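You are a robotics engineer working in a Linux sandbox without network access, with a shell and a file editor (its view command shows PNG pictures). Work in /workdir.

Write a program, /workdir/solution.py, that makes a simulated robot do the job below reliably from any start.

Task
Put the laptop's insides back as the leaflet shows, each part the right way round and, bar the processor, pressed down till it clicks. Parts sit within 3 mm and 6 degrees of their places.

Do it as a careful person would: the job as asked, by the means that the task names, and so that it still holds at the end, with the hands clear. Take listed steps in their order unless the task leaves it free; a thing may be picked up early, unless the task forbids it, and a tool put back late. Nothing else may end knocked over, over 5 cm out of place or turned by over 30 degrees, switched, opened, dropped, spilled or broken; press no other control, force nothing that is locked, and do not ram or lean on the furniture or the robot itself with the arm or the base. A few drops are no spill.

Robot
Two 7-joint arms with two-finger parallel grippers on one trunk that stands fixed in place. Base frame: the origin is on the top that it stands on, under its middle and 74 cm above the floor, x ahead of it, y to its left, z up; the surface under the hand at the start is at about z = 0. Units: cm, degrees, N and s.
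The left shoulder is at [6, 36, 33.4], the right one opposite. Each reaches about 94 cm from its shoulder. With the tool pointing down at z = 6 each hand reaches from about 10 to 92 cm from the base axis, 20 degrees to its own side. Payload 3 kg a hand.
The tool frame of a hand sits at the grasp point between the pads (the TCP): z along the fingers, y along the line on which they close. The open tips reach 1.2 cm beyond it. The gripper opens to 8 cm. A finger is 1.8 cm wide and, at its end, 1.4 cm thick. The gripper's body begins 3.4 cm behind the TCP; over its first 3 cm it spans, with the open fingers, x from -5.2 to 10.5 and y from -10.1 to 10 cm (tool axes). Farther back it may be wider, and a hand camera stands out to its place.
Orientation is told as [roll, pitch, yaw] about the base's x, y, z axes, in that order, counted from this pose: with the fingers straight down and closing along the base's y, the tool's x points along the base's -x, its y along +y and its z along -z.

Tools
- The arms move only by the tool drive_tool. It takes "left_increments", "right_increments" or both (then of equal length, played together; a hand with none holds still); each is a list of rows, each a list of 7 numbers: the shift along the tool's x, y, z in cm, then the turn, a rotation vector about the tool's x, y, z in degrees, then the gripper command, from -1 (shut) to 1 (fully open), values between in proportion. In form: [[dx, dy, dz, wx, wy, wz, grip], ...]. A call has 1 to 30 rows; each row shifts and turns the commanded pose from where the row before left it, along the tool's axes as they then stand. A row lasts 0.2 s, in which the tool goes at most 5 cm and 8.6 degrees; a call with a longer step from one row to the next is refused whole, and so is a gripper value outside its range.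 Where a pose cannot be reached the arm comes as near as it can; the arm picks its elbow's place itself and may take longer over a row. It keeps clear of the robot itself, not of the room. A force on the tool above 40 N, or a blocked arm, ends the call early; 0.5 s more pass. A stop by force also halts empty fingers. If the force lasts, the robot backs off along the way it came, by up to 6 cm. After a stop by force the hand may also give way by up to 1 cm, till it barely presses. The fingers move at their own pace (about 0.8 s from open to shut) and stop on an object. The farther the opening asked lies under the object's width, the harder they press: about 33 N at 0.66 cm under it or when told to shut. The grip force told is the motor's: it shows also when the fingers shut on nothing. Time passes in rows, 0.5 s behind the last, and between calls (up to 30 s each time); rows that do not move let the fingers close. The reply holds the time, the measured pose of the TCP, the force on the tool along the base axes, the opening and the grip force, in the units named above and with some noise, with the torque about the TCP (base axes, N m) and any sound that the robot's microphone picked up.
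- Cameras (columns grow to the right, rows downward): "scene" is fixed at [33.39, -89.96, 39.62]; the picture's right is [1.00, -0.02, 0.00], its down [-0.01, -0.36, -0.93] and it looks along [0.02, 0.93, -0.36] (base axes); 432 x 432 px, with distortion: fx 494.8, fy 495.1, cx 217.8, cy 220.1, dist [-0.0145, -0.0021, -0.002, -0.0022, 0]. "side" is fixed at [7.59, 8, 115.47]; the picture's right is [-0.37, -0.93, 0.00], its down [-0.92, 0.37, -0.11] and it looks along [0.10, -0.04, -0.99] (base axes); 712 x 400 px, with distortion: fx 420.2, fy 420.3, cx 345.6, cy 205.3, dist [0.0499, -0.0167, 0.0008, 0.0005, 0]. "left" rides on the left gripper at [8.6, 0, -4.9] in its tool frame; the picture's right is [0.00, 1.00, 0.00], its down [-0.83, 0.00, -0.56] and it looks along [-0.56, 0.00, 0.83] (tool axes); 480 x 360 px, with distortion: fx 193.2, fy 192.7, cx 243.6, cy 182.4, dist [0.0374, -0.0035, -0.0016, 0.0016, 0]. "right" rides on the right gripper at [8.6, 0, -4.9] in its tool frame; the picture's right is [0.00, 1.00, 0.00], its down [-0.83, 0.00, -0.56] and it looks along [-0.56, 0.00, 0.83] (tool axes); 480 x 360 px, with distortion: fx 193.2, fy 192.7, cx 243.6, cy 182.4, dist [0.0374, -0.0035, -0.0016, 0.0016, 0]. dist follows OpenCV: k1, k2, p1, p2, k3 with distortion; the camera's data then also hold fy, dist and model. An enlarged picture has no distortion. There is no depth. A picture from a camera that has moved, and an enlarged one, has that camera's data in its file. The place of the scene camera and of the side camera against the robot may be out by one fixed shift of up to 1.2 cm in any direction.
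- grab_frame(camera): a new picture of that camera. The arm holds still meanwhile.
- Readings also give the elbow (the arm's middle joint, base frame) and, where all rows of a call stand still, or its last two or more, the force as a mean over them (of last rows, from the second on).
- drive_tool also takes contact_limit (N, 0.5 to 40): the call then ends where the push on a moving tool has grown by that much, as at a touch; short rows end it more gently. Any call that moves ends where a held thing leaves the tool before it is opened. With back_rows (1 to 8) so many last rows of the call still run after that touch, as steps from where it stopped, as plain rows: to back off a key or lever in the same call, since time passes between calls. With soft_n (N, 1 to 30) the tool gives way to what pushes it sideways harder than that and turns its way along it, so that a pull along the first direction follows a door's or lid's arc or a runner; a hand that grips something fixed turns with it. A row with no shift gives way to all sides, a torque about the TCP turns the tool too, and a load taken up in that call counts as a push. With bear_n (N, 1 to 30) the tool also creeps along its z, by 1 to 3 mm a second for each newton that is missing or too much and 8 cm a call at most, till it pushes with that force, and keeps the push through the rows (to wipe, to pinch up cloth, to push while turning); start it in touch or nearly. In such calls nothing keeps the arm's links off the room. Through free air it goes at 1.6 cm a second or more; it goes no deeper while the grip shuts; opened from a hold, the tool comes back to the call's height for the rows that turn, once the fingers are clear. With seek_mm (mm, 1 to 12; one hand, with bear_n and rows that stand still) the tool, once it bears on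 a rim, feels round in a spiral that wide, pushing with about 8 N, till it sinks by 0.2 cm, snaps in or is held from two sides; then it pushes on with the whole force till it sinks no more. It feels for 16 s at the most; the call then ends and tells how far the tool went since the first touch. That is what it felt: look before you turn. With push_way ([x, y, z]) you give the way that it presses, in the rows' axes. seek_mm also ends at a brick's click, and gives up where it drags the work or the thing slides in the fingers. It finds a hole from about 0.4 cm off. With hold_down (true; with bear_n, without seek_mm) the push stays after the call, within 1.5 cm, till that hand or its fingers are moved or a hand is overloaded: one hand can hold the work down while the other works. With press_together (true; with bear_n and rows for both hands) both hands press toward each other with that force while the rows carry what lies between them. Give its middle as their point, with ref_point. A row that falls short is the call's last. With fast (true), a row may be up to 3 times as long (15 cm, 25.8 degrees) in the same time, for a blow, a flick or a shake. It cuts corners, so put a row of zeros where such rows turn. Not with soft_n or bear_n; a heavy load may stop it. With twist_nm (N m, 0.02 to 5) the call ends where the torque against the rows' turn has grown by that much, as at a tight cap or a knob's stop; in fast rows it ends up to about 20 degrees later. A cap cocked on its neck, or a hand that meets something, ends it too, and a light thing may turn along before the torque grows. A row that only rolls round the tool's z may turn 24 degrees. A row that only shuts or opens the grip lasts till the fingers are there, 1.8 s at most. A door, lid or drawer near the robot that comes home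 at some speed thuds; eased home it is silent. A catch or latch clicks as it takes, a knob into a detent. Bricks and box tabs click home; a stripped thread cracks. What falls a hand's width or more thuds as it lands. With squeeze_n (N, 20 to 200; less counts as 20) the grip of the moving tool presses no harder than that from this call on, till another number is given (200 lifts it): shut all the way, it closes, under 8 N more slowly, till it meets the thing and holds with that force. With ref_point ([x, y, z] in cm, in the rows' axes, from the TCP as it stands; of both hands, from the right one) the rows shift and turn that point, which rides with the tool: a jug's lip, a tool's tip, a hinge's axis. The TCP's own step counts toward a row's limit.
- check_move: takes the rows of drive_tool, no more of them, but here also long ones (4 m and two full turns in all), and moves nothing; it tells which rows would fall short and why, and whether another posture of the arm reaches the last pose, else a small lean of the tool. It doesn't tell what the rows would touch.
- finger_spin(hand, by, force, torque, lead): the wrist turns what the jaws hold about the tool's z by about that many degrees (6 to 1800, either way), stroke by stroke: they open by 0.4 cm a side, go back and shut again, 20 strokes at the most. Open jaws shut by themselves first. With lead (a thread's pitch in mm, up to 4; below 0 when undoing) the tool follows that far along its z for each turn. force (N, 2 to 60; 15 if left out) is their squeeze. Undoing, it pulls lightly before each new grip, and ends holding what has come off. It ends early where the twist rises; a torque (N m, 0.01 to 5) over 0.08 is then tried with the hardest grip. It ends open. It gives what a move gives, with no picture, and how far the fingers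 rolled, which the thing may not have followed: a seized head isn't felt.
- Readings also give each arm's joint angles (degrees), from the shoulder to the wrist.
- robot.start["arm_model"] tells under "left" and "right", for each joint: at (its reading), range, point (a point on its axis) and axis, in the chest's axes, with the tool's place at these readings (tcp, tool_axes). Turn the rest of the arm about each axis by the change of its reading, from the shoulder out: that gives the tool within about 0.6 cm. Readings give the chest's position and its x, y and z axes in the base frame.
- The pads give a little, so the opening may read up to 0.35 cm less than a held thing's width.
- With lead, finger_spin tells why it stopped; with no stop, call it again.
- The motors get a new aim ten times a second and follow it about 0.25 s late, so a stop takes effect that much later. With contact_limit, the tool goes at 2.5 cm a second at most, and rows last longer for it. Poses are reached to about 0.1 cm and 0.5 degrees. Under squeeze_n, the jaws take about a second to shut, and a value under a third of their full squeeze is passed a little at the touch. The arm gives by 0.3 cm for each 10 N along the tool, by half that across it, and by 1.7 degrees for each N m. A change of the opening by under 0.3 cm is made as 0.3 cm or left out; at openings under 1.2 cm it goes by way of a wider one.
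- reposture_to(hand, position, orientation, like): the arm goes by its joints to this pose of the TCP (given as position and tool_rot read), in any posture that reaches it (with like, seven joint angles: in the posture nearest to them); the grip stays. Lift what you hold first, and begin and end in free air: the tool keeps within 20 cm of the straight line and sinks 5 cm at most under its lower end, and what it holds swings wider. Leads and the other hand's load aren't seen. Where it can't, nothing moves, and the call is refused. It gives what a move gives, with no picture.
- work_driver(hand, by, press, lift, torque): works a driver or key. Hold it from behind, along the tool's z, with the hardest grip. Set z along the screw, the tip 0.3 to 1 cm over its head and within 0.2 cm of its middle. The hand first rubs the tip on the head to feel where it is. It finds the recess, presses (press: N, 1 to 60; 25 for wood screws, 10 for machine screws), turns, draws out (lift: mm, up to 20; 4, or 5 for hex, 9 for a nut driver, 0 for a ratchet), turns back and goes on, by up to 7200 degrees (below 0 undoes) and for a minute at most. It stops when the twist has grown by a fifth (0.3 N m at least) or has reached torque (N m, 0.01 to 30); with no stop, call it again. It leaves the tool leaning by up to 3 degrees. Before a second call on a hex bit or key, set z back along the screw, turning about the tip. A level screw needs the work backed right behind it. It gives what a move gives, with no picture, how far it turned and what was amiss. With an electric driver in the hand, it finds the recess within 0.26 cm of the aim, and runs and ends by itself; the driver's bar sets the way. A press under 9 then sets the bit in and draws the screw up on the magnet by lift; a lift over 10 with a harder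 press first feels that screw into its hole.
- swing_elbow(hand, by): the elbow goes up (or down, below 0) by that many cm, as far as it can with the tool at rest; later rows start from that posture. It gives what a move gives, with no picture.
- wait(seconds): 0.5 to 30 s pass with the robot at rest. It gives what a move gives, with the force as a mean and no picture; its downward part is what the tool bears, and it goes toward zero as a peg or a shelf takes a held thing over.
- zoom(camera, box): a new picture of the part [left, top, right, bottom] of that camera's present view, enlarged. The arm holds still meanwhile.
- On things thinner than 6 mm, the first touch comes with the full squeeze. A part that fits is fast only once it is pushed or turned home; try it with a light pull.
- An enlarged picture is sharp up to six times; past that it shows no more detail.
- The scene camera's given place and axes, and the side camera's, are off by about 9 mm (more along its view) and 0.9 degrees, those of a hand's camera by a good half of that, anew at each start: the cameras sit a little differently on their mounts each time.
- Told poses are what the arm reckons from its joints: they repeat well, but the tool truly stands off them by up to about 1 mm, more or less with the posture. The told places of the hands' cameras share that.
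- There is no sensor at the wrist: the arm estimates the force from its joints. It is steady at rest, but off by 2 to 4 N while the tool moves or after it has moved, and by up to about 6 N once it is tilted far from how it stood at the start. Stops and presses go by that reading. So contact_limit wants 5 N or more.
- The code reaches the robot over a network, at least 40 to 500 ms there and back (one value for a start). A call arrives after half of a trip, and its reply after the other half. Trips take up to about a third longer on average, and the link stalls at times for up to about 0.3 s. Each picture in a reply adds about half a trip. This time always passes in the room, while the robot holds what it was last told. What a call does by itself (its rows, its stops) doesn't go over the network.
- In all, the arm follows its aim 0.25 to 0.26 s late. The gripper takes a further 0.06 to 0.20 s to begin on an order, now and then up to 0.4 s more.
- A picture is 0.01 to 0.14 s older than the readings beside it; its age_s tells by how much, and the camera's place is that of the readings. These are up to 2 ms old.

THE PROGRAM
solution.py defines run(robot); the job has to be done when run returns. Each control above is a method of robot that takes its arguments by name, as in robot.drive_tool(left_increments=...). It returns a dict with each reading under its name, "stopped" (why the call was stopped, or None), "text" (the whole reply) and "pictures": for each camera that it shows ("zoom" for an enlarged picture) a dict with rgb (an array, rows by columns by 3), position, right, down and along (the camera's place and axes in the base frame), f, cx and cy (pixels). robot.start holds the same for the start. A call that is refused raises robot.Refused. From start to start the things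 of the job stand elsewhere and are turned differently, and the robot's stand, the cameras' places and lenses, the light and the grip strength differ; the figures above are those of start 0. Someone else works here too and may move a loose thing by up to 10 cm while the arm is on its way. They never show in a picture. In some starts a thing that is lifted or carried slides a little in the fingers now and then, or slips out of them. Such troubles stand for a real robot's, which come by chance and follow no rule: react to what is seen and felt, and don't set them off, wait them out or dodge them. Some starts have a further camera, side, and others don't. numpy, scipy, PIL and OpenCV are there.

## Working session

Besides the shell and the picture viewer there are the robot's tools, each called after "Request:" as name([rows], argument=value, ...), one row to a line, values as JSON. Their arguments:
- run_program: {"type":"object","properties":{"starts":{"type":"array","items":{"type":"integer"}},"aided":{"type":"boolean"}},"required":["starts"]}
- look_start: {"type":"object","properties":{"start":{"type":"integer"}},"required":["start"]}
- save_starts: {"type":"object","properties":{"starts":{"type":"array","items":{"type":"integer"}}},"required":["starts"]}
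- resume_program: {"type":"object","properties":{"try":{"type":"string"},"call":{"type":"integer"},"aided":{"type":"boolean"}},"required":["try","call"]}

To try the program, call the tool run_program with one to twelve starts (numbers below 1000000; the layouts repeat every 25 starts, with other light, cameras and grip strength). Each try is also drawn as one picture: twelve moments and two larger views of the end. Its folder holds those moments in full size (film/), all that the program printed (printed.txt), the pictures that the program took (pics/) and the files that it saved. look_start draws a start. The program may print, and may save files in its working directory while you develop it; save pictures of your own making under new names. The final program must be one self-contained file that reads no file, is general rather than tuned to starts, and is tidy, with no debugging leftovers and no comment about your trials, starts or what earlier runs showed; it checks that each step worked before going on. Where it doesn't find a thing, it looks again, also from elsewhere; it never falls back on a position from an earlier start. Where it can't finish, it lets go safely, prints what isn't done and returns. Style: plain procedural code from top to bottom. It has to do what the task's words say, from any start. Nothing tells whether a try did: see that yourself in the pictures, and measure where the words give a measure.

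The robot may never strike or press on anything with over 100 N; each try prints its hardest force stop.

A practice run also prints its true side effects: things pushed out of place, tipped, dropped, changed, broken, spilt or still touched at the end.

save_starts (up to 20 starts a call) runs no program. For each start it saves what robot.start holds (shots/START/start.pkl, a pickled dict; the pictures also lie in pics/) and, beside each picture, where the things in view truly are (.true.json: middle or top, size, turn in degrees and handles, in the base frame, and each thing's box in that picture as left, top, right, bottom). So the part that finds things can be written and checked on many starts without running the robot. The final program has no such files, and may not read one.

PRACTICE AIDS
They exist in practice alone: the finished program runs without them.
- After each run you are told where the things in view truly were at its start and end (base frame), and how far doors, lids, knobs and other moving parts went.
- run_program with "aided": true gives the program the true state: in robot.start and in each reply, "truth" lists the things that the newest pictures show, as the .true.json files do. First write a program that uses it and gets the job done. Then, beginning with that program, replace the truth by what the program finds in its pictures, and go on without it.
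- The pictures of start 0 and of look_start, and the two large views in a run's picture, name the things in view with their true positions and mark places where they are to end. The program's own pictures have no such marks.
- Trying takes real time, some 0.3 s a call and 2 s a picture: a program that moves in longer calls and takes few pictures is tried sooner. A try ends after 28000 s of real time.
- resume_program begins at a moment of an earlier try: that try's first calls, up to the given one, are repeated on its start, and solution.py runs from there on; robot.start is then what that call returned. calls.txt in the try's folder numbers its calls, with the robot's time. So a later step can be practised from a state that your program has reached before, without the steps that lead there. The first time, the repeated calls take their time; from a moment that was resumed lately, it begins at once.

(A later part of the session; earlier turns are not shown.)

```bash
cd /workdir && cat src/a_geom.py src/b_models.py
```

```text
"""Puts a laptop's insides back into its case, in the order of the leaflet.

Lengths are in cm. A pose is a 4 x 4 matrix. In the frame of the case and of each
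seated part, x points to the right, y away from the robot and z up.
"""
from types import SimpleNamespace as Record

import cv2
import numpy as np
from scipy.ndimage import distance_transform_edt, map_coordinates, maximum_filter1d
from scipy.optimize import least_squares
from scipy.spatial import ConvexHull
from scipy.spatial.transform import Rotation

RANDOM = np.random.default_rng(0)
UP = np.array([0.0, 0.0, 1.0])


# ---------------------------------------------------------------- geometry

def unit(v):
    return v / np.maximum(np.linalg.norm(v, axis=-1, keepdims=True), 1e-9)


def dot(a, b):
    return np.sum(a * b, axis=-1)


def shift(x=0.0, y=0.0, z=0.0):
    pose = np.eye(4)
    pose[:3, 3] = x, y, z
    return pose


def turn(x=0.0, y=0.0, z=0.0):
    """The pose turned by this rotation vector, in degrees."""
    pose = np.eye(4)
    pose[:3, :3] = Rotation.from_rotvec([x, y, z], degrees=True).as_matrix()
    return pose


def inverse(pose):
    return np.linalg.inv(pose)


def apply(pose, points):
    return np.asarray(points, float) @ pose[:3, :3].T + pose[:3, 3]


def rotation_of(pose):
    return Rotation.from_matrix(pose[:3, :3]).as_rotvec(degrees=True)


def nudged(pose, step):
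    """The pose shifted by step[:3] and turned about its own origin by step[3:], in base axes."""
    result = turn(*step[3:]) @ pose
    result[:3, 3] = pose[:3, 3] + step[:3]
    return result


def difference(pose, start):
    """The step that nudges start to pose."""
    return np.r_[pose[:3, 3] - start[:3, 3], rotation_of(pose @ inverse(start))]


def gap(pose, other):
    """Distance and angle between two poses."""
    step = difference(pose, other)
    return np.linalg.norm(step[:3]), np.linalg.norm(step[3:])


def tilt_of(pose):
    return np.degrees(np.arccos(np.clip(pose[2, 2], -1, 1)))


# ---------------------------------------------------------------- shapes

def box(x0, x1, y0, y1, z0, z1, colour):
    """A solid is its corners and its colour. One without colour only hides and blocks."""
    return np.array([(x, y, z) for x in (x0, x1) for y in (y0, y1) for z in (z0, z1)], float), colour


def slab(x, y, width, depth, z0, z1, colour):
    return box(x - width / 2, x + width / 2, y - depth / 2, y + depth / 2, z0, z1, colour)


def rod(start, end, radius, colour):
    start, end = np.array(start, float), np.array(end, float)
    along = unit(end - start)
    across = unit(np.cross(along, [0.0, 1.0, 0.0] if abs(along[2]) > 0.9 else UP))
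    angles = np.arange(16)[:, None] * np.pi / 8
    ring = radius * (np.cos(angles) * across + np.sin(angles) * np.cross(along, across))
    return np.r_[start + ring, end + ring], colour


def disc(x, y, radius, z0, z1, colour):
    return rod((x, y, z0), (x, y, z1), radius, colour)


def prism(outline, z0, z1, colour):
    return np.array([(x, y, z) for x, y in outline for z in (z0, z1)], float), colour


def joined(*solids):
    return np.concatenate([corners for corners, _ in solids]), None


def shape(solids):
    """Faces and edges of a set of convex solids."""
    planes, owner, ends, sides = [], [], [], []
    for index, (corners, _) in enumerate(solids):
        hull = ConvexHull(corners)
        _, first, face = np.unique(np.round(hull.equations, 5), axis=0, return_index=True, return_inverse=True)
        face = face.ravel() + len(planes)
        planes += list(hull.equations[first])
        owner += [index] * len(first)
        for a, triangle in enumerate(hull.simplices):
            for k, b in enumerate(hull.neighbors[a]):
                if face[a] < face[b]:
                    ends.append(corners[np.delete(triangle, k)])
                    sides.append((face[a], face[b]))
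    owner = np.array(owner)
    corners = np.concatenate([corners for corners, _ in solids])
    colours = np.array([colour or (np.nan,) * 3 for _, colour in solids], float)
    rounding = np.array([min(0.1 * np.ptp(corners, axis=0).min(), 0.12) for corners, _ in solids])
    return Record(solids=solids, rounding=rounding[owner], planes=np.array(planes), owner=owner, ends=np.array(ends),
                  sides=np.array(sides), first=np.searchsorted(owner, np.arange(len(solids))), colours=colours[owner],
                  corners=corners, low=corners.min(0), high=corners.max(0))


def cast(body, origins, rays):
    """How far each ray goes till it meets the body, and which face it meets (-1 for none)."""
    rays = np.broadcast_to(rays, np.broadcast_shapes(np.shape(origins), np.shape(rays)))
    if len(rays) * len(body.planes) > 4e5:
        halves = zip(np.array_split(np.broadcast_to(origins, rays.shape), 2), np.array_split(rays, 2))
        return tuple(map(np.concatenate, zip(*[cast(body, *half) for half in halves])))
    normals = body.planes[:, :3].T.astype(np.float32)
    slope = rays.astype(np.float32) @ normals
    slope[np.abs(slope) < 1e-7] = 1e-7
    crossing = -(np.float32(origins) @ normals + np.float32(body.planes[:, 3])) / slope
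    entering = np.where(slope < 0, crossing, -np.inf)
    near = np.maximum.reduceat(entering, body.first, axis=1)
    far = np.minimum.reduceat(np.where(slope > 0, crossing, np.inf), body.first, axis=1)
    near[(near > far) | (far < 0)] = np.inf
    face = np.where(body.owner == near.argmin(1)[:, None], entering, -np.inf).argmax(1)
    depth = near.min(1)
    return depth, np.where(np.isfinite(depth), face, -1)
# ---------------------------------------------------------------- the laptop

BLACK, PAD, GREY, WHITE, STEEL = (50, 50, 48), (70, 70, 68), (125, 128, 127), (215, 213, 195), (175, 175, 170)
GREEN, TEAL, NAVY, BLUE, RED = (45, 115, 65), (25, 100, 125), (35, 80, 150), (20, 115, 180), (175, 55, 45)
FINS, HOLE, CHROME, PINK, PAPER = (120, 65, 30), (95, 95, 85), (215, 215, 210), (200, 145, 150), (205, 200, 185)
GOLD, YELLOW, ORANGE, COPPER, CREAM = (215, 175, 60), (195, 160, 30), (215, 150, 45), (195, 115, 55), (200, 190, 155)


def rounded(width, depth, radius):
    return [(sx * (width / 2 - radius * (1 - np.cos(a))), sy * (depth / 2 - radius * (1 - np.sin(a))))
            for sx in (-1, 1) for sy in (-1, 1) for a in np.radians([0, 30, 60, 90])]


def seat(x, y, width, depth, floor, top, guide_top, colour):
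    """A raised pad with a pair of guides at each corner."""
    solids = [slab(x, y, width - 0.06, depth - 0.06, floor, top, colour)]
    along_x, along_y = min(0.6, width / 4), min(0.6, depth / 4)
    for sx in (-1, 1):
        for sy in (-1, 1):
            solids += [slab(x + sx * (width - along_x) / 2, y + sy * (depth / 2 + 0.16), along_x, 0.18, floor, guide_top, None),
                       slab(x + sx * (width / 2 + 0.16), y + sy * (depth - along_y) / 2, 0.18, along_y, floor, guide_top, None)]
    return solids


PROCESSOR = [slab(0, 0, 3.5, 3.5, 0.08, 0.3, GREEN), slab(0, 0, 1.25, 1.58, 0.3, 0.39, STEEL),
             prism([(-1.72, -1.72), (-0.55, -1.72), (-1.72, -0.55)], 0.3, 0.31, GOLD), slab(0, 0, 3.2, 3.2, 0, 0.08, None)]
FAN = [prism(rounded(5.6, 5.6, 0.4), 0, 1.1, BLACK), box(-2.5, 2.5, 2.04, 2.75, 1.1, 1.11, ORANGE),
       disc(0, -0.3, 1.0, 1.1, 1.11, WHITE)]
DRIVE = [slab(0, 0, 7.8, 5.4, 0, 0.8, STEEL), box(-3.2, 2, -2, 2, 0.8, 0.82, WHITE),
         box(3.3, 3.91, -1.8, 1.8, 0.8, 0.82, BLACK)]
BATTERY = [slab(0, 0, 15, 5.4, 0, 0.9, BLACK), box(-5.83, -3.2, 1.72, 2.7, 0.9, 0.93, WHITE)]
SPEAKER = [slab(0, 0, 1.72, 4.74, 0, 1.1, BLACK), slab(0, 0, 1.2, 2.6, 1.1, 1.12, STEEL),
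           disc(0, 1.9, 0.32, 1.1, 1.15, BLUE), disc(0, -1.9, 0.32, 1.1, 1.15, BLUE)]
HINGE = [slab(0, 0, 3.2, 1.4, 0, 0.45, CHROME), rod((-1.2, 0, 0.8), (1.2, 0, 0.8), 0.45, CHROME)]
JACK = [slab(0, 0, 1.6, 1.4, 0, 1.2, YELLOW), box(0.3, 0.81, -0.71, 0.71, 1.1, 1.23, BLACK),
        rod((0.8, 0, 0.6), (0.81, 0, 0.6), 0.33, BLACK)]
PORTS = [slab(0, 0, 2.8, 4.0, 0.15, 0.32, RED), box(0, 1.4, 0.25, 1.65, 0.32, 1.0, STEEL),
         box(0, 1.4, -1.65, -0.25, 0.32, 1.0, STEEL), box(-1.15, -0.65, -0.8, 0.8, 0.32, 0.55, WHITE),
         slab(0, 0, 2.4, 3.6, 0, 0.15, None)]
MEMORY = [slab(0, 0, 6.8, 3.0, 0, 0.3, GREEN), box(-3.18, 3.18, -1.46, -1.1, 0.3, 0.31, GOLD),
          *[slab(x, 0.3, 1.22, 1.7, 0.3, 0.4, BLACK) for x in (-2.4, -0.8, 0.8, 2.4)]]
RADIO = [slab(0, 0, 3.0, 2.7, 0, 0.32, NAVY), box(-1.28, 1.28, -1.32, -0.97, 0.32, 0.33, GOLD),
         box(-1.1, 1.1, -0.5, 0.87, 0.32, 0.42, STEEL)]
COIN = [disc(0, 0, 1.0, 0, 0.32, CHROME), disc(0, 0, 0.7, 0.32, 0.33, WHITE)]
SINK = [slab(0, 0, 6.2, 3.0, 0, 0.22, STEEL), slab(0, 0, 2.55, 2.55, 0.22, 1.12, COPPER),
        rod((-1.3, 0.9, 0.65), (-3.95, 0.9, 0.65), 0.3, COPPER), rod((-3.85, 0.9, 0.65), (-6.05, -0.22, 0.65), 0.3, COPPER),
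        rod((-5.95, -0.22, 0.65), (-11.0, -0.22, 0.65), 0.3, COPPER), box(-11.17, -6.58, -0.94, 0.5, -1.25, 0.4, FINS),
        disc(-2.5, 0, 0.26, 0.22, 0.23, HOLE), disc(2.5, 0, 0.26, 0.22, 0.23, HOLE)]
BOARD = [slab(0, 0, 17, 10.5, 0, 0.13, TEAL), slab(-0.44, 1.23, 1.38, 2.97, 0.13, 1.31, STEEL),
         *[disc(-4.84 + x, 1.63, 0.17, 0.13, 1.75, GOLD) for x in (-2.5, 2.5)],
         *seat(-4.84, 1.63, 3.5, 3.5, 0.13, 0.52, 0.8, CREAM), *seat(4.57, 2.93, 6.8, 3.0, 0.13, 0.52, 0.8, PAD),
         *seat(4.57, -2.67, 6.8, 3.0, 0.13, 0.52, 0.8, PAD), *seat(-6.03, -3.48, 3.0, 2.7, 0.13, 0.52, 0.8, PAD),
         *seat(-1.26, -3.57, 2.0, 2.0, 0.13, 0.52, 0.8, PAD)]
CASE = [slab(0, 0, 34.4, 23.9, 0, 0.92, BLUE), prism(rounded(32, 22, 1.0), 0.92, 1.2, GREY),
        *[slab(0, side * 10.89, 30, 0.22, 1.2, 1.7, GREY) for side in (-1, 1)],
        *[slab(side * 15.89, 0, 0.22, 20, 1.2, 1.7, GREY) for side in (-1, 1)],
        *[slab(x, y, 0.9, 0.9, 1.2, 1.7, None) for x in (-15.5, 15.5) for y in (-10.5, 10.5)],
        *[disc(x, y, 0.3, 0.92, 1.02, STEEL) for x in (-16.6, 16.6) for y in (-11.38, 11.38)],
        *[slab(x, -2.7, 1.4, 1.8, 0.92, 1.9, STEEL) for x in (-16.37, 16.37)],
        *[disc(x, y, radius, 1.2, top, GOLD) for x, y in ((-6.41, 9.33), (9.35, 4.83), (1.77, 0.14))
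          for radius, top in ((0.42, 1.5), (0.18, 2.1))],
        *[slab(1.45 + x, 4.75 + y, 0.8, 0.8, 1.2, 1.5, GREY) for x, y in ((-7.5, -4.5), (7.5, -4.5), (0, 0), (7.5, 4.5))],
        *seat(-12.6, 9.37, 3.2, 1.4, 1.2, 1.28, 1.68, PAD), *seat(13.15, 9.37, 3.2, 1.4, 1.2, 1.28, 1.68, PAD),
        *seat(-12.2, 2.0, 5.6, 5.6, 1.2, 1.28, 1.68, PAD), *seat(14.55, 5.58, 1.6, 1.4, 1.2, 1.28, 1.68, PAD),
        *seat(13.95, 0.78, 2.8, 4.0, 1.2, 1.28, 1.68, PAD), *seat(-14.28, -6.78, 1.8, 4.8, 1.2, 1.28, 1.68, PAD),
        *seat(14.28, -6.78, 1.8, 4.8, 1.2, 1.28, 1.68, PAD), *seat(-8.12, -6.28, 7.8, 5.4, 1.2, 1.28, 1.68, PAD),
        *seat(4.47, -6.28, 15, 5.4, 1.2, 1.28, 1.68, PAD)]
CASE_EDGE, TRAY_EDGE = np.array([16.0, 11.0]), np.array([17.2, 11.95])
MATS = [slab(-30.8, 0.5, 24, 29.5, 0, 0.2, PINK), slab(30.8, 0.5, 24, 29.5, 0, 0.2, PINK),
        slab(-23.5, -1.3, 4.4, 2.3, 0.2, 1.6, PINK),
        *[slab(x, y, width, depth, 0.2, 0.8, PINK) for x, y, width, depth in (
            (-29.5, 9.4, 14.4, 8.5), (-38.6, -1.35, 1.1, 1.1), (-33.65, -10.55, 6.4, 4.8), (-23.5, -10.55, 5, 5),
            (28, 10.95, 14.4, 4.75), (21.5, 2.5, 1.15, 4.2), (26.75, 2.5, 1.15, 4.2), (33, 2.5, 1.1, 2.65),
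            (38, 2.5, 1.1, 2.65), (22.2, -5.1, 2.9, 2.9), (28.95, -5.1, 2.45, 2.15), (35.5, -5.1, 2.25, 3.4),
            (41, -5.1, 1.35, 1.35), (23.9, -11.85, 6.2, 2.4), (34.1, -11.85, 6.2, 2.4))]]
LEAFLET = [(np.r_[box(-21, 21, 0, 0.35, 0, 0.2, None)[0], box(-21, 21, 15, 15.35, 25.3, 25.5, None)[0]], PAPER),
           box(-21, 21, 0.3, 19.8, 0, 0.25, PAPER)]
SURROUNDINGS = [joined(box(52.5, 85, 18, 38, 0, 0.4, None), box(52.5, 85, 33, 38, 25, 26, None)),  # the other kit
                box(48.6, 85, -14.3, -6.5, 0, 2.4, None), box(53.3, 85, 9.3, 16, 0, 2.4, None), box(59, 85, -7, 10, 0, 4, None),
                box(-100, 100, 36, 60, 0, 150, None)]  # wall
ROBOT_BODY = [*[disc(6, y, 7.6, 0, 45, None) for y in (-36, 36)], *[box(-10, 7.5, y - 9.6, y + 9.6, 0, 2, None) for y in (-36, 36)],
              *[box(-10, 5, y - 8, y + 8, 0, 14, None) for y in (-36, 36)], box(-10, 7, -6.5, 6.5, 0, 12, None), disc(0, 0, 5, 0, 120, None)]
```

```bash
cd /workdir && cat src/c_fit.py src/d_arm.py
```

```text
# ---------------------------------------------------------------- fitting shapes to pictures

MOUNT = {"left": np.eye(4), "right": np.eye(4)}  # how each hand camera sits, against its told place
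WHITE_BALANCE = {"left": np.ones(3), "right": np.ones(3)}


def view_of(picture, hand):
    told = np.eye(4)
    axes = np.array([picture["right"], picture["down"], picture["along"]], float).T
    told[:3, :3] = Rotation.from_matrix(axes).as_matrix()
    told[:3, 3] = picture["position"]
    return Record(rgb=np.uint8(picture["rgb"]), told=told, hand=hand, f=picture["f"],
                  centre=np.array([picture["cx"], picture["cy"]]), flattened={}, hiding=[])


def camera_of(view):
    return view.told @ MOUNT[view.hand]


def project(view, points):
    local = apply(inverse(camera_of(view)), points)
    return view.centre + view.f * local[..., :2] / np.maximum(local[..., 2:], 0.1)


def in_picture(view, pixels, margin=2):
    return np.all((pixels > margin) & (pixels < np.array(view.rgb.shape[1::-1]) - 1 - margin), axis=-1)


def colours_at(view, pixels, blur):
    blurred = cv2.GaussianBlur(np.float32(view.rgb), (0, 0), max(blur, 0.7))
    found = cv2.remap(blurred, np.float32(pixels), None, cv2.INTER_LINEAR, borderMode=cv2.BORDER_REPLICATE)
    return found * np.float32(WHITE_BALANCE[view.hand])


def is_shiny(colour):
    return np.all(colour == STEEL, axis=-1) | np.all(colour == CHROME, axis=-1)


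def likeness(seen, colour):
    """0 to 1: whether a face of this colour can look so, allowing for shade and sheen."""
    light, own_light = seen.mean(-1, keepdims=True), colour.mean(-1, keepdims=True)
    hue, own_hue = (seen - light) / (light + 25), (colour - own_light) / (own_light + 25)
    depth = np.clip(dot(hue, own_hue) / (dot(own_hue, own_hue) + 1e-4), 0.4, 1.35)
    shiny = is_shiny(colour)
    hue_off = np.linalg.norm(hue - depth[..., None] * own_hue, axis=-1)
    hue_off = np.maximum(hue_off - np.where(shiny, 0.16, 0.05 + 0.1 * np.linalg.norm(own_hue, axis=-1)), 0) / 0.08
    light_off = np.abs(np.log((light + 20) / (own_light + 20))[..., 0] + 0.1)
    light_off = np.maximum(light_off - np.where(shiny, 0.7, 0.4), 0) / 0.2
    return np.nan_to_num(np.exp(-0.5 * (hue_off ** 2 + light_off ** 2)), nan=1.0)


def unhidden(view, points):
    """Which points the camera sees past the things that are known to stand in its way."""
    eye = camera_of(view)[:3, 3]
    free = in_picture(view, project(view, points))
    for body, pose in view.hiding:
        if free.any():
            origin = apply(inverse(pose), eye)
            free[free] = cast(body, origin, apply(inverse(pose), points[free]) - origin)[0] > 0.995
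    return free


def outline(body, eye, spacing, sidestep):
    """Points on the edges that show from the eye, with the colours on either side."""
    facing = body.planes[:, :3] @ eye + body.planes[:, 3] > 0
    a, b = body.sides.T
    sharp = dot(body.planes[a, :3], body.planes[b, :3]) < 0.65
    shown = np.where(sharp, facing[a] | facing[b], facing[a] != facing[b]) & np.isfinite(body.colours[a, 0])
    span = body.ends[:, 1] - body.ends[:, 0]
    length = np.linalg.norm(span, axis=1)
    count = np.where(shown, np.ceil(np.sqrt(length * np.minimum(length, 3.0)) / spacing), 0).astype(int)
    edge = np.repeat(np.arange(len(count)), count)
    share = (np.arange(len(edge)) - (np.cumsum(count) - count)[edge] + 0.5) / count[edge]
    points = body.ends[edge, 0] + share[:, None] * span[edge]
    across = unit(np.cross(points - eye, span[edge]))
    faces = np.stack([cast(body, eye, points + side * sidestep * across - eye)[1] for side in (-1, 1)], 1)
    own = np.where(sharp[edge, None], (faces == a[edge, None]) | (faces == b[edge, None]),
                   (faces >= 0) & (body.owner[faces] == body.owner[a[edge], None]))
    colours = np.where(faces[..., None] >= 0, body.colours[faces], np.nan)
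    normals = body.planes[faces, :3]
    contrast = np.linalg.norm(colours[:, 0] - colours[:, 1], axis=1) / 70
    contrast += 0.3 * np.linalg.norm(normals[:, 0] - normals[:, 1], axis=1)
    weight = np.clip(np.nan_to_num(contrast, nan=1.0), 0, 1) * np.minimum(length[edge] / spacing, 1)
    slant_a, slant_b = dot(body.planes[a[edge], :3], across), dot(body.planes[b[edge], :3], across)
    inset = (sharp & (facing[a] != facing[b]))[edge] * body.rounding[a[edge]] * np.maximum(np.abs(slant_a + slant_b) - 1, 0)
    points -= (inset * np.sign(slant_a + slant_b))[:, None] * across
    keep = own.any(1) & (weight > 0.05) & ~np.any((faces >= 0) & np.isnan(colours[..., 0]), axis=1)
    return Record(points=points[keep], across=across[keep], along=unit(span[edge])[keep], edge=edge[keep],
                  colours=colours[keep], weight=weight[keep])


STEPS = np.arange(-15, 16)
SHAPE_DOUBT = 0.02


def edge_matches(body, pose, view, reach):
    """For points on the body's edges: the steps in colour that lie across them, within reach."""
    camera = camera_of(view)
    eye = apply(inverse(pose), camera[:3, 3])
    pixel = np.linalg.norm(eye) / view.f
    spacing = np.linalg.norm(body.high - body.low) ** 0.5 * (0.06 + 0.12 * reach)
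    edges = outline(body, eye, spacing, max(1.2 * pixel, reach / 12))
    points = apply(pose, edges.points)
    seen = unhidden(view, points)
    if seen.sum() < 3:
        return None
    points, colours, weight = points[seen], edges.colours[seen], edges.weight[seen]
    pixels = project(view, points)
    along = unit(project(view, points + 0.01 * edges.along[seen] @ pose[:3, :3].T) - pixels)
    normal = along[:, ::-1] * [1, -1]
    normal *= np.sign(dot(normal, project(view, points + 0.01 * edges.across[seen] @ pose[:3, :3].T) - pixels))[:, None]
    local = apply(inverse(camera), points)
    scale = view.f / local[:, 2]
    stride = max(reach / 12 / pixel, 0.7)
    line = pixels[:, None] + stride * STEPS[:, None] * normal[:, None]
    lines = [line + k * 1.5 * max(stride, 1.2) * along[:, None] for k in (-1, 0, 1)]
    taps = np.split(colours_at(view, np.concatenate(lines), 0.6 * stride), 3)
    profile = sum(taps) / 3
    level = np.log(profile + 25)
    rise = level[:, 2:] - level[:, :-2]
    size = np.linalg.norm(rise, axis=-1)
    slant = np.linalg.norm(np.log(taps[2] + 25) - np.log(taps[0] + 25), axis=-1)[:, 3:-3] * stride / max(stride, 1.2)
    before, peak, after = size[:, 1:-3], size[:, 2:-2], size[:, 3:-1]
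    offset = STEPS[3:-3] + 0.5 * np.clip((before - after) / np.minimum(before + after - 2 * peak, -1e-6), -1, 1)
    strength = (peak > before) * (peak >= after) * peak ** 2 / (peak ** 2 + 0.06 ** 2 + 2 * slant ** 2)
    strength *= 0.75 + 0.25 * peak / (peak + 0.2)
    strength *= 0.25 + 0.75 * likeness(profile[:, :-6], colours[:, :1]) * likeness(profile[:, 6:], colours[:, 1:])
    expected = np.log(colours[:, 1] + 25) - np.log(colours[:, 0] + 25)
    sure = (np.linalg.norm(expected, axis=1) > 0.45) & ~is_shiny(colours).any(1)
    strength[sure[:, None] & (dot(rise[:, 2:-2], expected[:, None]) < 0)] *= 0.15
    strength *= in_picture(view, line[:, 3:-3])
    pull = np.c_[normal, -dot(normal, local[:, :2]) / local[:, 2]]
    base_pull = pull @ camera[:3, :3].T
    return Record(offset=offset * (stride / scale)[:, None], strength=strength, weight=weight, stride=stride / scale,
                  by_pose=np.c_[base_pull, np.radians(np.cross(points - pose[:3, 3], base_pull))],
                  by_mount=-np.c_[pull, np.radians(np.cross(local, pull))],
                  share=weight.sum() / edges.weight.sum(), edge=edges.edge[seen], pixels=pixels, normal=normal)


def all_matches(body, pose, views, reach):
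    found = [match for match in (edge_matches(body, pose, view, reach) for view in views) if match]
    for index, match in enumerate(found):
        match.group = match.edge + index * len(body.ends)
    return found and Record(**{key: np.concatenate([np.atleast_1d(vars(match)[key]) for match in found])
                               for key in vars(found[0])})


def best_step(match, slopes, stiffness, centre):
    """Random search for the step that brings most edge points onto steps in the picture."""
    table = np.maximum(match.strength, 0.7 * maximum_filter1d(match.strength, 3, axis=1))
    table = np.maximum(table, 0.3 * maximum_filter1d(match.strength, 5, axis=1)) * match.weight[:, None]
    table = np.pad(table, ((0, 0), (1, 1))).astype(np.float32)
    rate = np.float32(slopes / match.stride[:, None])
    middle = table.shape[1] // 2
    spread = np.linalg.inv(stiffness + (rate.T * match.weight) @ rate / match.weight.sum() / 9)
    best = np.zeros(slopes.shape[1])
    for count in (900, 400, 300):
        steps = np.r_[[best], RANDOM.multivariate_normal(best, spread, count)]
        index = np.clip(np.float32(steps) @ rate.T + middle + 0.5, 0, 2 * middle).astype(int)
        score = table[np.arange(len(table)), index].sum(1) / match.weight.sum()
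        score -= 0.01 * dot((steps - centre) @ stiffness, steps - centre)
        top = steps[np.argsort(-score)[:25]]
        best, spread = top[0], 0.6 * np.cov(top.T) + 0.05 * spread
    return best


def polished_step(match, slopes, stiffness, centre, step):
    """Robust least squares on the nearest steps in the picture. No edge counts as surer than the shape itself."""
    for width in (2.0, 1.5, 1.5, 1.2, 1.2):
        miss = (match.offset - (slopes @ step)[:, None]) / (width * match.stride[:, None])
        claim = match.strength * np.exp(-0.5 * miss ** 2)
        nearest = np.arange(len(claim)), claim.argmax(1)
        weight = match.weight * claim[nearest] / (4 * match.stride) ** 2
        weight /= 1 + np.bincount(match.group, weight)[match.group] * SHAPE_DOUBT ** 2
        step = np.linalg.solve((slopes.T * weight) @ slopes + stiffness,
                               slopes.T @ (weight * match.offset[nearest]) + stiffness @ centre)
    return step


def fit(body, start, views, doubt, reaches=(0.6, 0.3, 0.15)):
    """The pose near start that suits the views. Doubt is how far off start may be: 3 shifts, 3 turns."""
    stiffness = np.diag(1 / np.square(doubt)) if np.ndim(doubt) == 1 else np.linalg.inv(doubt)
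    pose = start
    for reach in reaches:
        match = all_matches(body, pose, views, reach)
        if not match:
            break
        centre = difference(start, pose)
        step = best_step(match, match.by_pose, stiffness, centre) if reach > 0.2 else np.zeros(6)
        pose = nudged(pose, polished_step(match, match.by_pose, stiffness, centre, step))
    return pose


def edge_score(body, pose, views, slack=0.04):
    """0 to 1: how much of the body's outline the views show where the pose puts it."""
    match = all_matches(body, pose, views, 4 * slack)
    if not match or match.share.sum() < 0.3:
        return 0.0
    claim = match.strength * np.exp(-0.5 * (match.offset / np.maximum(slack, match.stride)[:, None]) ** 2)
    return float(np.average(claim.max(1), weights=match.weight))


def face_colours(body, pose, views):
    """For spots on the faces that the views show: their own colours and those that are seen."""
    own, seen = [np.zeros((0, 3))], [np.zeros((0, 3))]
    for view in views:
        eye = apply(inverse(pose), camera_of(view)[:3, 3])
        rays = RANDOM.uniform(body.low, body.high, (600, 3)) - eye
        depth, faces = cast(body, eye, rays)
        coloured = (faces >= 0) & np.isfinite(body.colours[faces, 0])
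        points = apply(pose, eye + rays[coloured] * depth[coloured, None])
        shown = unhidden(view, points)
        if shown.any():
            own.append(body.colours[faces[coloured]][shown])
            seen.append(colours_at(view, project(view, points[shown])[None], 0.7)[0])
    return np.concatenate(own), np.concatenate(seen)


def colour_score(body, pose, views):
    """0 to 1: whether each of the body's colours shows where the pose puts it."""
    own, seen = face_colours(body, pose, views)
    alike = likeness(seen, own)
    groups = [alike[np.all(own == colour, axis=1)] for colour in np.unique(own, axis=0)]
    if len(own) < 100:
        return 0.0
    return float(np.exp(np.average([np.log(group.mean() + 0.01) for group in groups],
                                   weights=[min(len(group), 25) for group in groups])))


def evidence(body, pose, views):
    """0 to 1: how sure it is that the views show the body at the pose."""
    pixel = max(np.linalg.norm(camera_of(view)[:3, 3] - pose[:3, 3]) / view.f for view in views)
    return edge_score(body, pose, views, max(0.05, pixel)) * colour_score(body, pose, views)


def calibrate_mount(hand, body, rough, pairs):
    """Fits the mount of a hand camera, together with the pose of a body on the table, to pairs of views from several sides."""
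    MOUNT[hand], views, seen = np.eye(4), sum(pairs, []), []
    spots = np.array([(x, y, 0) for x in (-8, 8) for y in (-6, 6)])
    for pair in pairs:
        sight = pair[0].told[:3, 2]
        poses = [fit(body, shift(*depth * sight) @ rough, pair, [1, 1, 1, 1, 1, 1], (3, 1.5, 0.8, 0.4)) for depth in (0, 1.5, -1.5)]
        seen.append(apply(inverse(pair[0].told) @ max(poses, key=lambda pose: edge_score(body, pose, pair, 0.1)), spots))

    def misses(step):
        found = [apply(pair[0].told @ nudged(np.eye(4), step[6:]), points) for pair, points in zip(pairs, seen)]
        return np.r_[np.ravel(found - apply(nudged(shift(z=-rough[2, 3]) @ rough, step[:6]), spots)), 10 * step[2], 0.05 * step[6:]]

    step = least_squares(misses, np.zeros(12), loss="soft_l1", f_scale=0.05).x
    pose, MOUNT[hand] = nudged(shift(z=-rough[2, 3]) @ rough, step[:6]), nudged(np.eye(4), step[6:])
    stiffness = np.diag(1 / np.square([1, 1, 0.005, 2, 2, 2, 1, 1, 1, 2, 2, 2]))
    for reach in (0.7, 0.5, 0.3, 0.2, 0.15, 0.12, 0.12, 0.12):
        match = all_matches(body, pose, views, reach)
        centre = np.r_[0, 0, -pose[2, 3], np.zeros(9)]
        step = polished_step(match, np.c_[match.by_pose, match.by_mount], stiffness, centre, np.zeros(12))
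        pose = nudged(pose, step[:6])
        MOUNT[hand] = MOUNT[hand] @ shift(*step[6:9]) @ turn(*step[9:])
    return pose
# ---------------------------------------------------------------- the arms

HANDS = ("right", "left")
SIDE = {"right": -1, "left": 1}
JOINT_RANGE = np.array([[-164, 164], [-99, 99], [-164, 164], [6, 174], [-164, 164], [-33, 179], [-209, 119]])
TIP = 1.24  # from the grasp point to the fingertips
CAMERA = np.array([[0, -0.83, -0.56, 8.6], [1, 0, 0, 0], [0, -0.56, 0.83, -4.9], [0, 0, 0, 1]])
DOWN = turn(y=180)
KEEP_OFF = np.array([(0, -6, -5.4, 13.8), (0, 6, -5.4, 13.8), (-1.5, 0, -5.3, 13.8), (8.8, 0, -5.5, 11.2), (0, 0, -22, 15.1)])
ROBOT = Record(api=None, now=None, busy=None, opening={"left": 8.0, "right": 8.0}, held={"left": None, "right": None},
               clicks=0, popped=False)


class Trouble(Exception):
    """A step did not go as it should."""


def call(control, **arguments):
    reply = getattr(ROBOT.api, control)(**arguments)
    if "time_s" in reply and "left_position" in reply:
        ROBOT.now = reply
    heard = " ".join(line for line in reply["text"].splitlines() if line.startswith("heard"))
    ROBOT.clicks += "snap" in heard or "click" in heard
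    ROBOT.popped |= "pop" in heard
    return reply


def tool_pose(hand):
    pose = shift(*ROBOT.now[hand + "_position"])
    pose[:3, :3] = Rotation.from_euler("xyz", ROBOT.now[hand + "_tool_rot"], degrees=True).as_matrix()
    return pose @ DOWN


def pointing(place, yaw, pitch=0.0):
    """Tool pose with the fingers down; pitch swings them toward the camera's side."""
    return shift(*place) @ turn(z=yaw) @ turn(y=pitch) @ DOWN


def shoulder(hand):
    return np.array([6.0, 36.0 * SIDE[hand], 33.4])


def bearing(hand, place):
    return np.degrees(np.arctan2(*(place - shoulder(hand))[1::-1]))


def signed_angle(a, b, axis):
    return np.degrees(np.arctan2(dot(np.cross(a, b), axis), dot(a, b)))


def off_body(hand, points):
    """How far each point is from the arms' feet and from the trunk, which the hand may come nearer to."""
    posts = ((6, 36 * SIDE[hand], 1), (6, -36 * SIDE[hand], 0), (0, 0, 5.5))
    return np.min([np.hypot(points[:, 0] - x, points[:, 1] - y) + leeway for x, y, leeway in posts], axis=0)


def posture(hand, pose):
    """The easiest elbow-up posture that reaches the tool pose, or None."""
    base, mirror = shoulder(hand), -SIDE[hand]
    x, y, z = pose[:3, :3].T
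    roll = np.arange(-200, 111, 5.0)
    outward = np.outer(-np.cos(np.radians(roll)), x) + np.outer(np.sin(np.radians(mirror * roll)), y)
    wrist = pose[:3, 3] - 20.7 * z - 8.8 * outward
    wrist_axis = np.cross(outward, z)
    span = np.linalg.norm(base - wrist, axis=1)
    home = (base - wrist) / span[:, None]
    upper, fore = np.hypot(31.6, 8.25), np.hypot(38.4, 8.25)
    upper_crank, fore_crank = np.arctan2(8.25, 31.6), np.arctan2(8.25, 38.4)
    flat = home - dot(home, wrist_axis)[:, None] * wrist_axis
    with np.errstate(invalid="ignore", divide="ignore"):
        bend = np.pi + upper_crank + fore_crank - np.arccos((upper ** 2 + fore ** 2 - span ** 2) / (2 * upper * fore))
        opening = np.arccos((fore ** 2 + span ** 2 - upper ** 2) / (2 * fore * span)) + fore_crank
        cosine = (np.cos(opening) / np.linalg.norm(flat, axis=1))[:, None]
        back = unit(flat) * cosine + np.cross(wrist_axis, unit(flat)) * np.sqrt(1 - cosine ** 2)
        elbow_axis = unit(np.cross(home, back))
        elbow = wrist + 38.4 * back - 8.25 * np.cross(elbow_axis, back)
        rising = unit(elbow - base) * np.cos(upper_crank) - np.cross(elbow_axis, unit(elbow - base)) * np.sin(upper_crank)
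        facing = unit(np.cross(elbow_axis, UP) * [1, 1, 0])
        lean = np.sign(dot(rising, facing))[:, None]
        heading = unit(lean * rising * [1, 1, 0] + 0.02 * facing)
        joints = np.c_[mirror * np.degrees(np.arctan2(heading[:, 1], heading[:, 0])),
                       lean[:, 0] * np.degrees(np.arccos(rising[:, 2])),
                       mirror * signed_angle(np.cross(UP, heading), elbow_axis, rising), np.degrees(bend),
                       mirror * signed_angle(elbow_axis, wrist_axis, -back), signed_angle(-back, z, wrist_axis), roll]
    margin = np.minimum(joints - JOINT_RANGE[:, 0], JOINT_RANGE[:, 1] - joints)
    swing = np.degrees(np.abs(np.arcsin(elbow_axis[:, 2])))
    strain = swing / 25 + 2 * np.sum(np.maximum(0, 1 - margin / 22) ** 2, axis=1) + np.maximum(0, 75 - joints[:, 3]) / 20
    possible = (margin.min(1) > 3) & (joints[:, 3] > 45) & (swing < 35) & (wrist[:, 2] > 9) & (off_body(hand, wrist) > 16)
    room = np.min(off_body(hand, apply(pose, KEEP_OFF[:, :3])) - KEEP_OFF[:, 3])
    if not possible.any() or room < -0.2:
        return None
    best = np.argmin(np.where(possible, strain, np.inf))
    return Record(joints=joints[best], elbow=elbow[best], wrist=wrist[best], strain=strain[best] + max(0, 1.2 - room))


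def is_twisted(hand):
    """Whether the arm has wound itself into a posture that limits its reach."""
    joints = ROBOT.now[hand + "_joint angles"]
    return abs(joints[0]) > 125 or abs(joints[2]) > 80


def rows_along(hand, start, poses, pace=4.5, swing=8.0):
    rows = []
    for goal in poses:
        distance, angle = gap(goal, start)
        if distance < 0.01 and angle < 0.05 and (rows or goal is not poses[-1]):
            continue
        count = int(max(1, np.ceil(distance / pace), np.ceil(angle / swing)))
        step = difference(goal, start) / count
        for _ in range(count):
            rows.append([*map(float, np.r_[step[:3] @ start[:3, :3], step[3:] @ start[:3, :3]]), ROBOT.opening[hand] / 4 - 1])
            start = nudged(start, step)
    return rows


def drive(hand, *poses, pace=4.5, **options):
    """Moves the tool straight through the poses. Tells why it was stopped, if it was."""
    rows = rows_along(hand, tool_pose(hand), poses, pace)
    for first in range(0, len(rows), 30):
        stopped = call("drive_tool", **{hand + "_increments": rows[first:first + 30]}, **options)["stopped"]
        if stopped:
            return stopped
    return None


def in_reach(hand, poses):
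    """Asks the robot whether the tool can go straight through these poses from where it is."""
    picked = [poses[index] for index in np.unique(np.round(np.linspace(0, len(poses) - 1, 30)).astype(int))]
    rows = rows_along(hand, tool_pose(hand), picked, pace=400, swing=360)
    text = call("check_move", **{hand + "_increments": rows})["text"]
    if "no clear posture" in text:
        raise Trouble(f"the {hand} hand cannot reach {poses[-1][:3, 3].round()}")
    return "every row is in reach" in text


def set_fingers(hand, opening, **options):
    ROBOT.opening[hand] = float(np.clip(opening, 0, 8))
    call("drive_tool", **{hand + "_increments": [[0, 0, 0, 0, 0, 0, ROBOT.opening[hand] / 4 - 1]]}, **options)
    return ROBOT.now[hand + "_grip_width"]


def look(hand, target, width):
    """An enlarged picture that takes in about that many cm round the target."""
    local = apply(inverse(tool_pose(hand) @ CAMERA), target)
    half = int(np.clip(97 * width / max(local[2], 1) * np.linalg.norm(local) / max(local[2], 1), 40, 236)) // 4 * 4
    extent = np.array([half, half * 3 // 4])
    middle = np.clip([242, 181] + 193 * local[:2] / max(local[2], 1), extent, [480, 360] - extent).astype(int)
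    reply = call("zoom", camera=hand, box=[*map(int, middle - extent), *map(int, middle + extent)])
    return view_of(reply["pictures"]["zoom"], hand)
```

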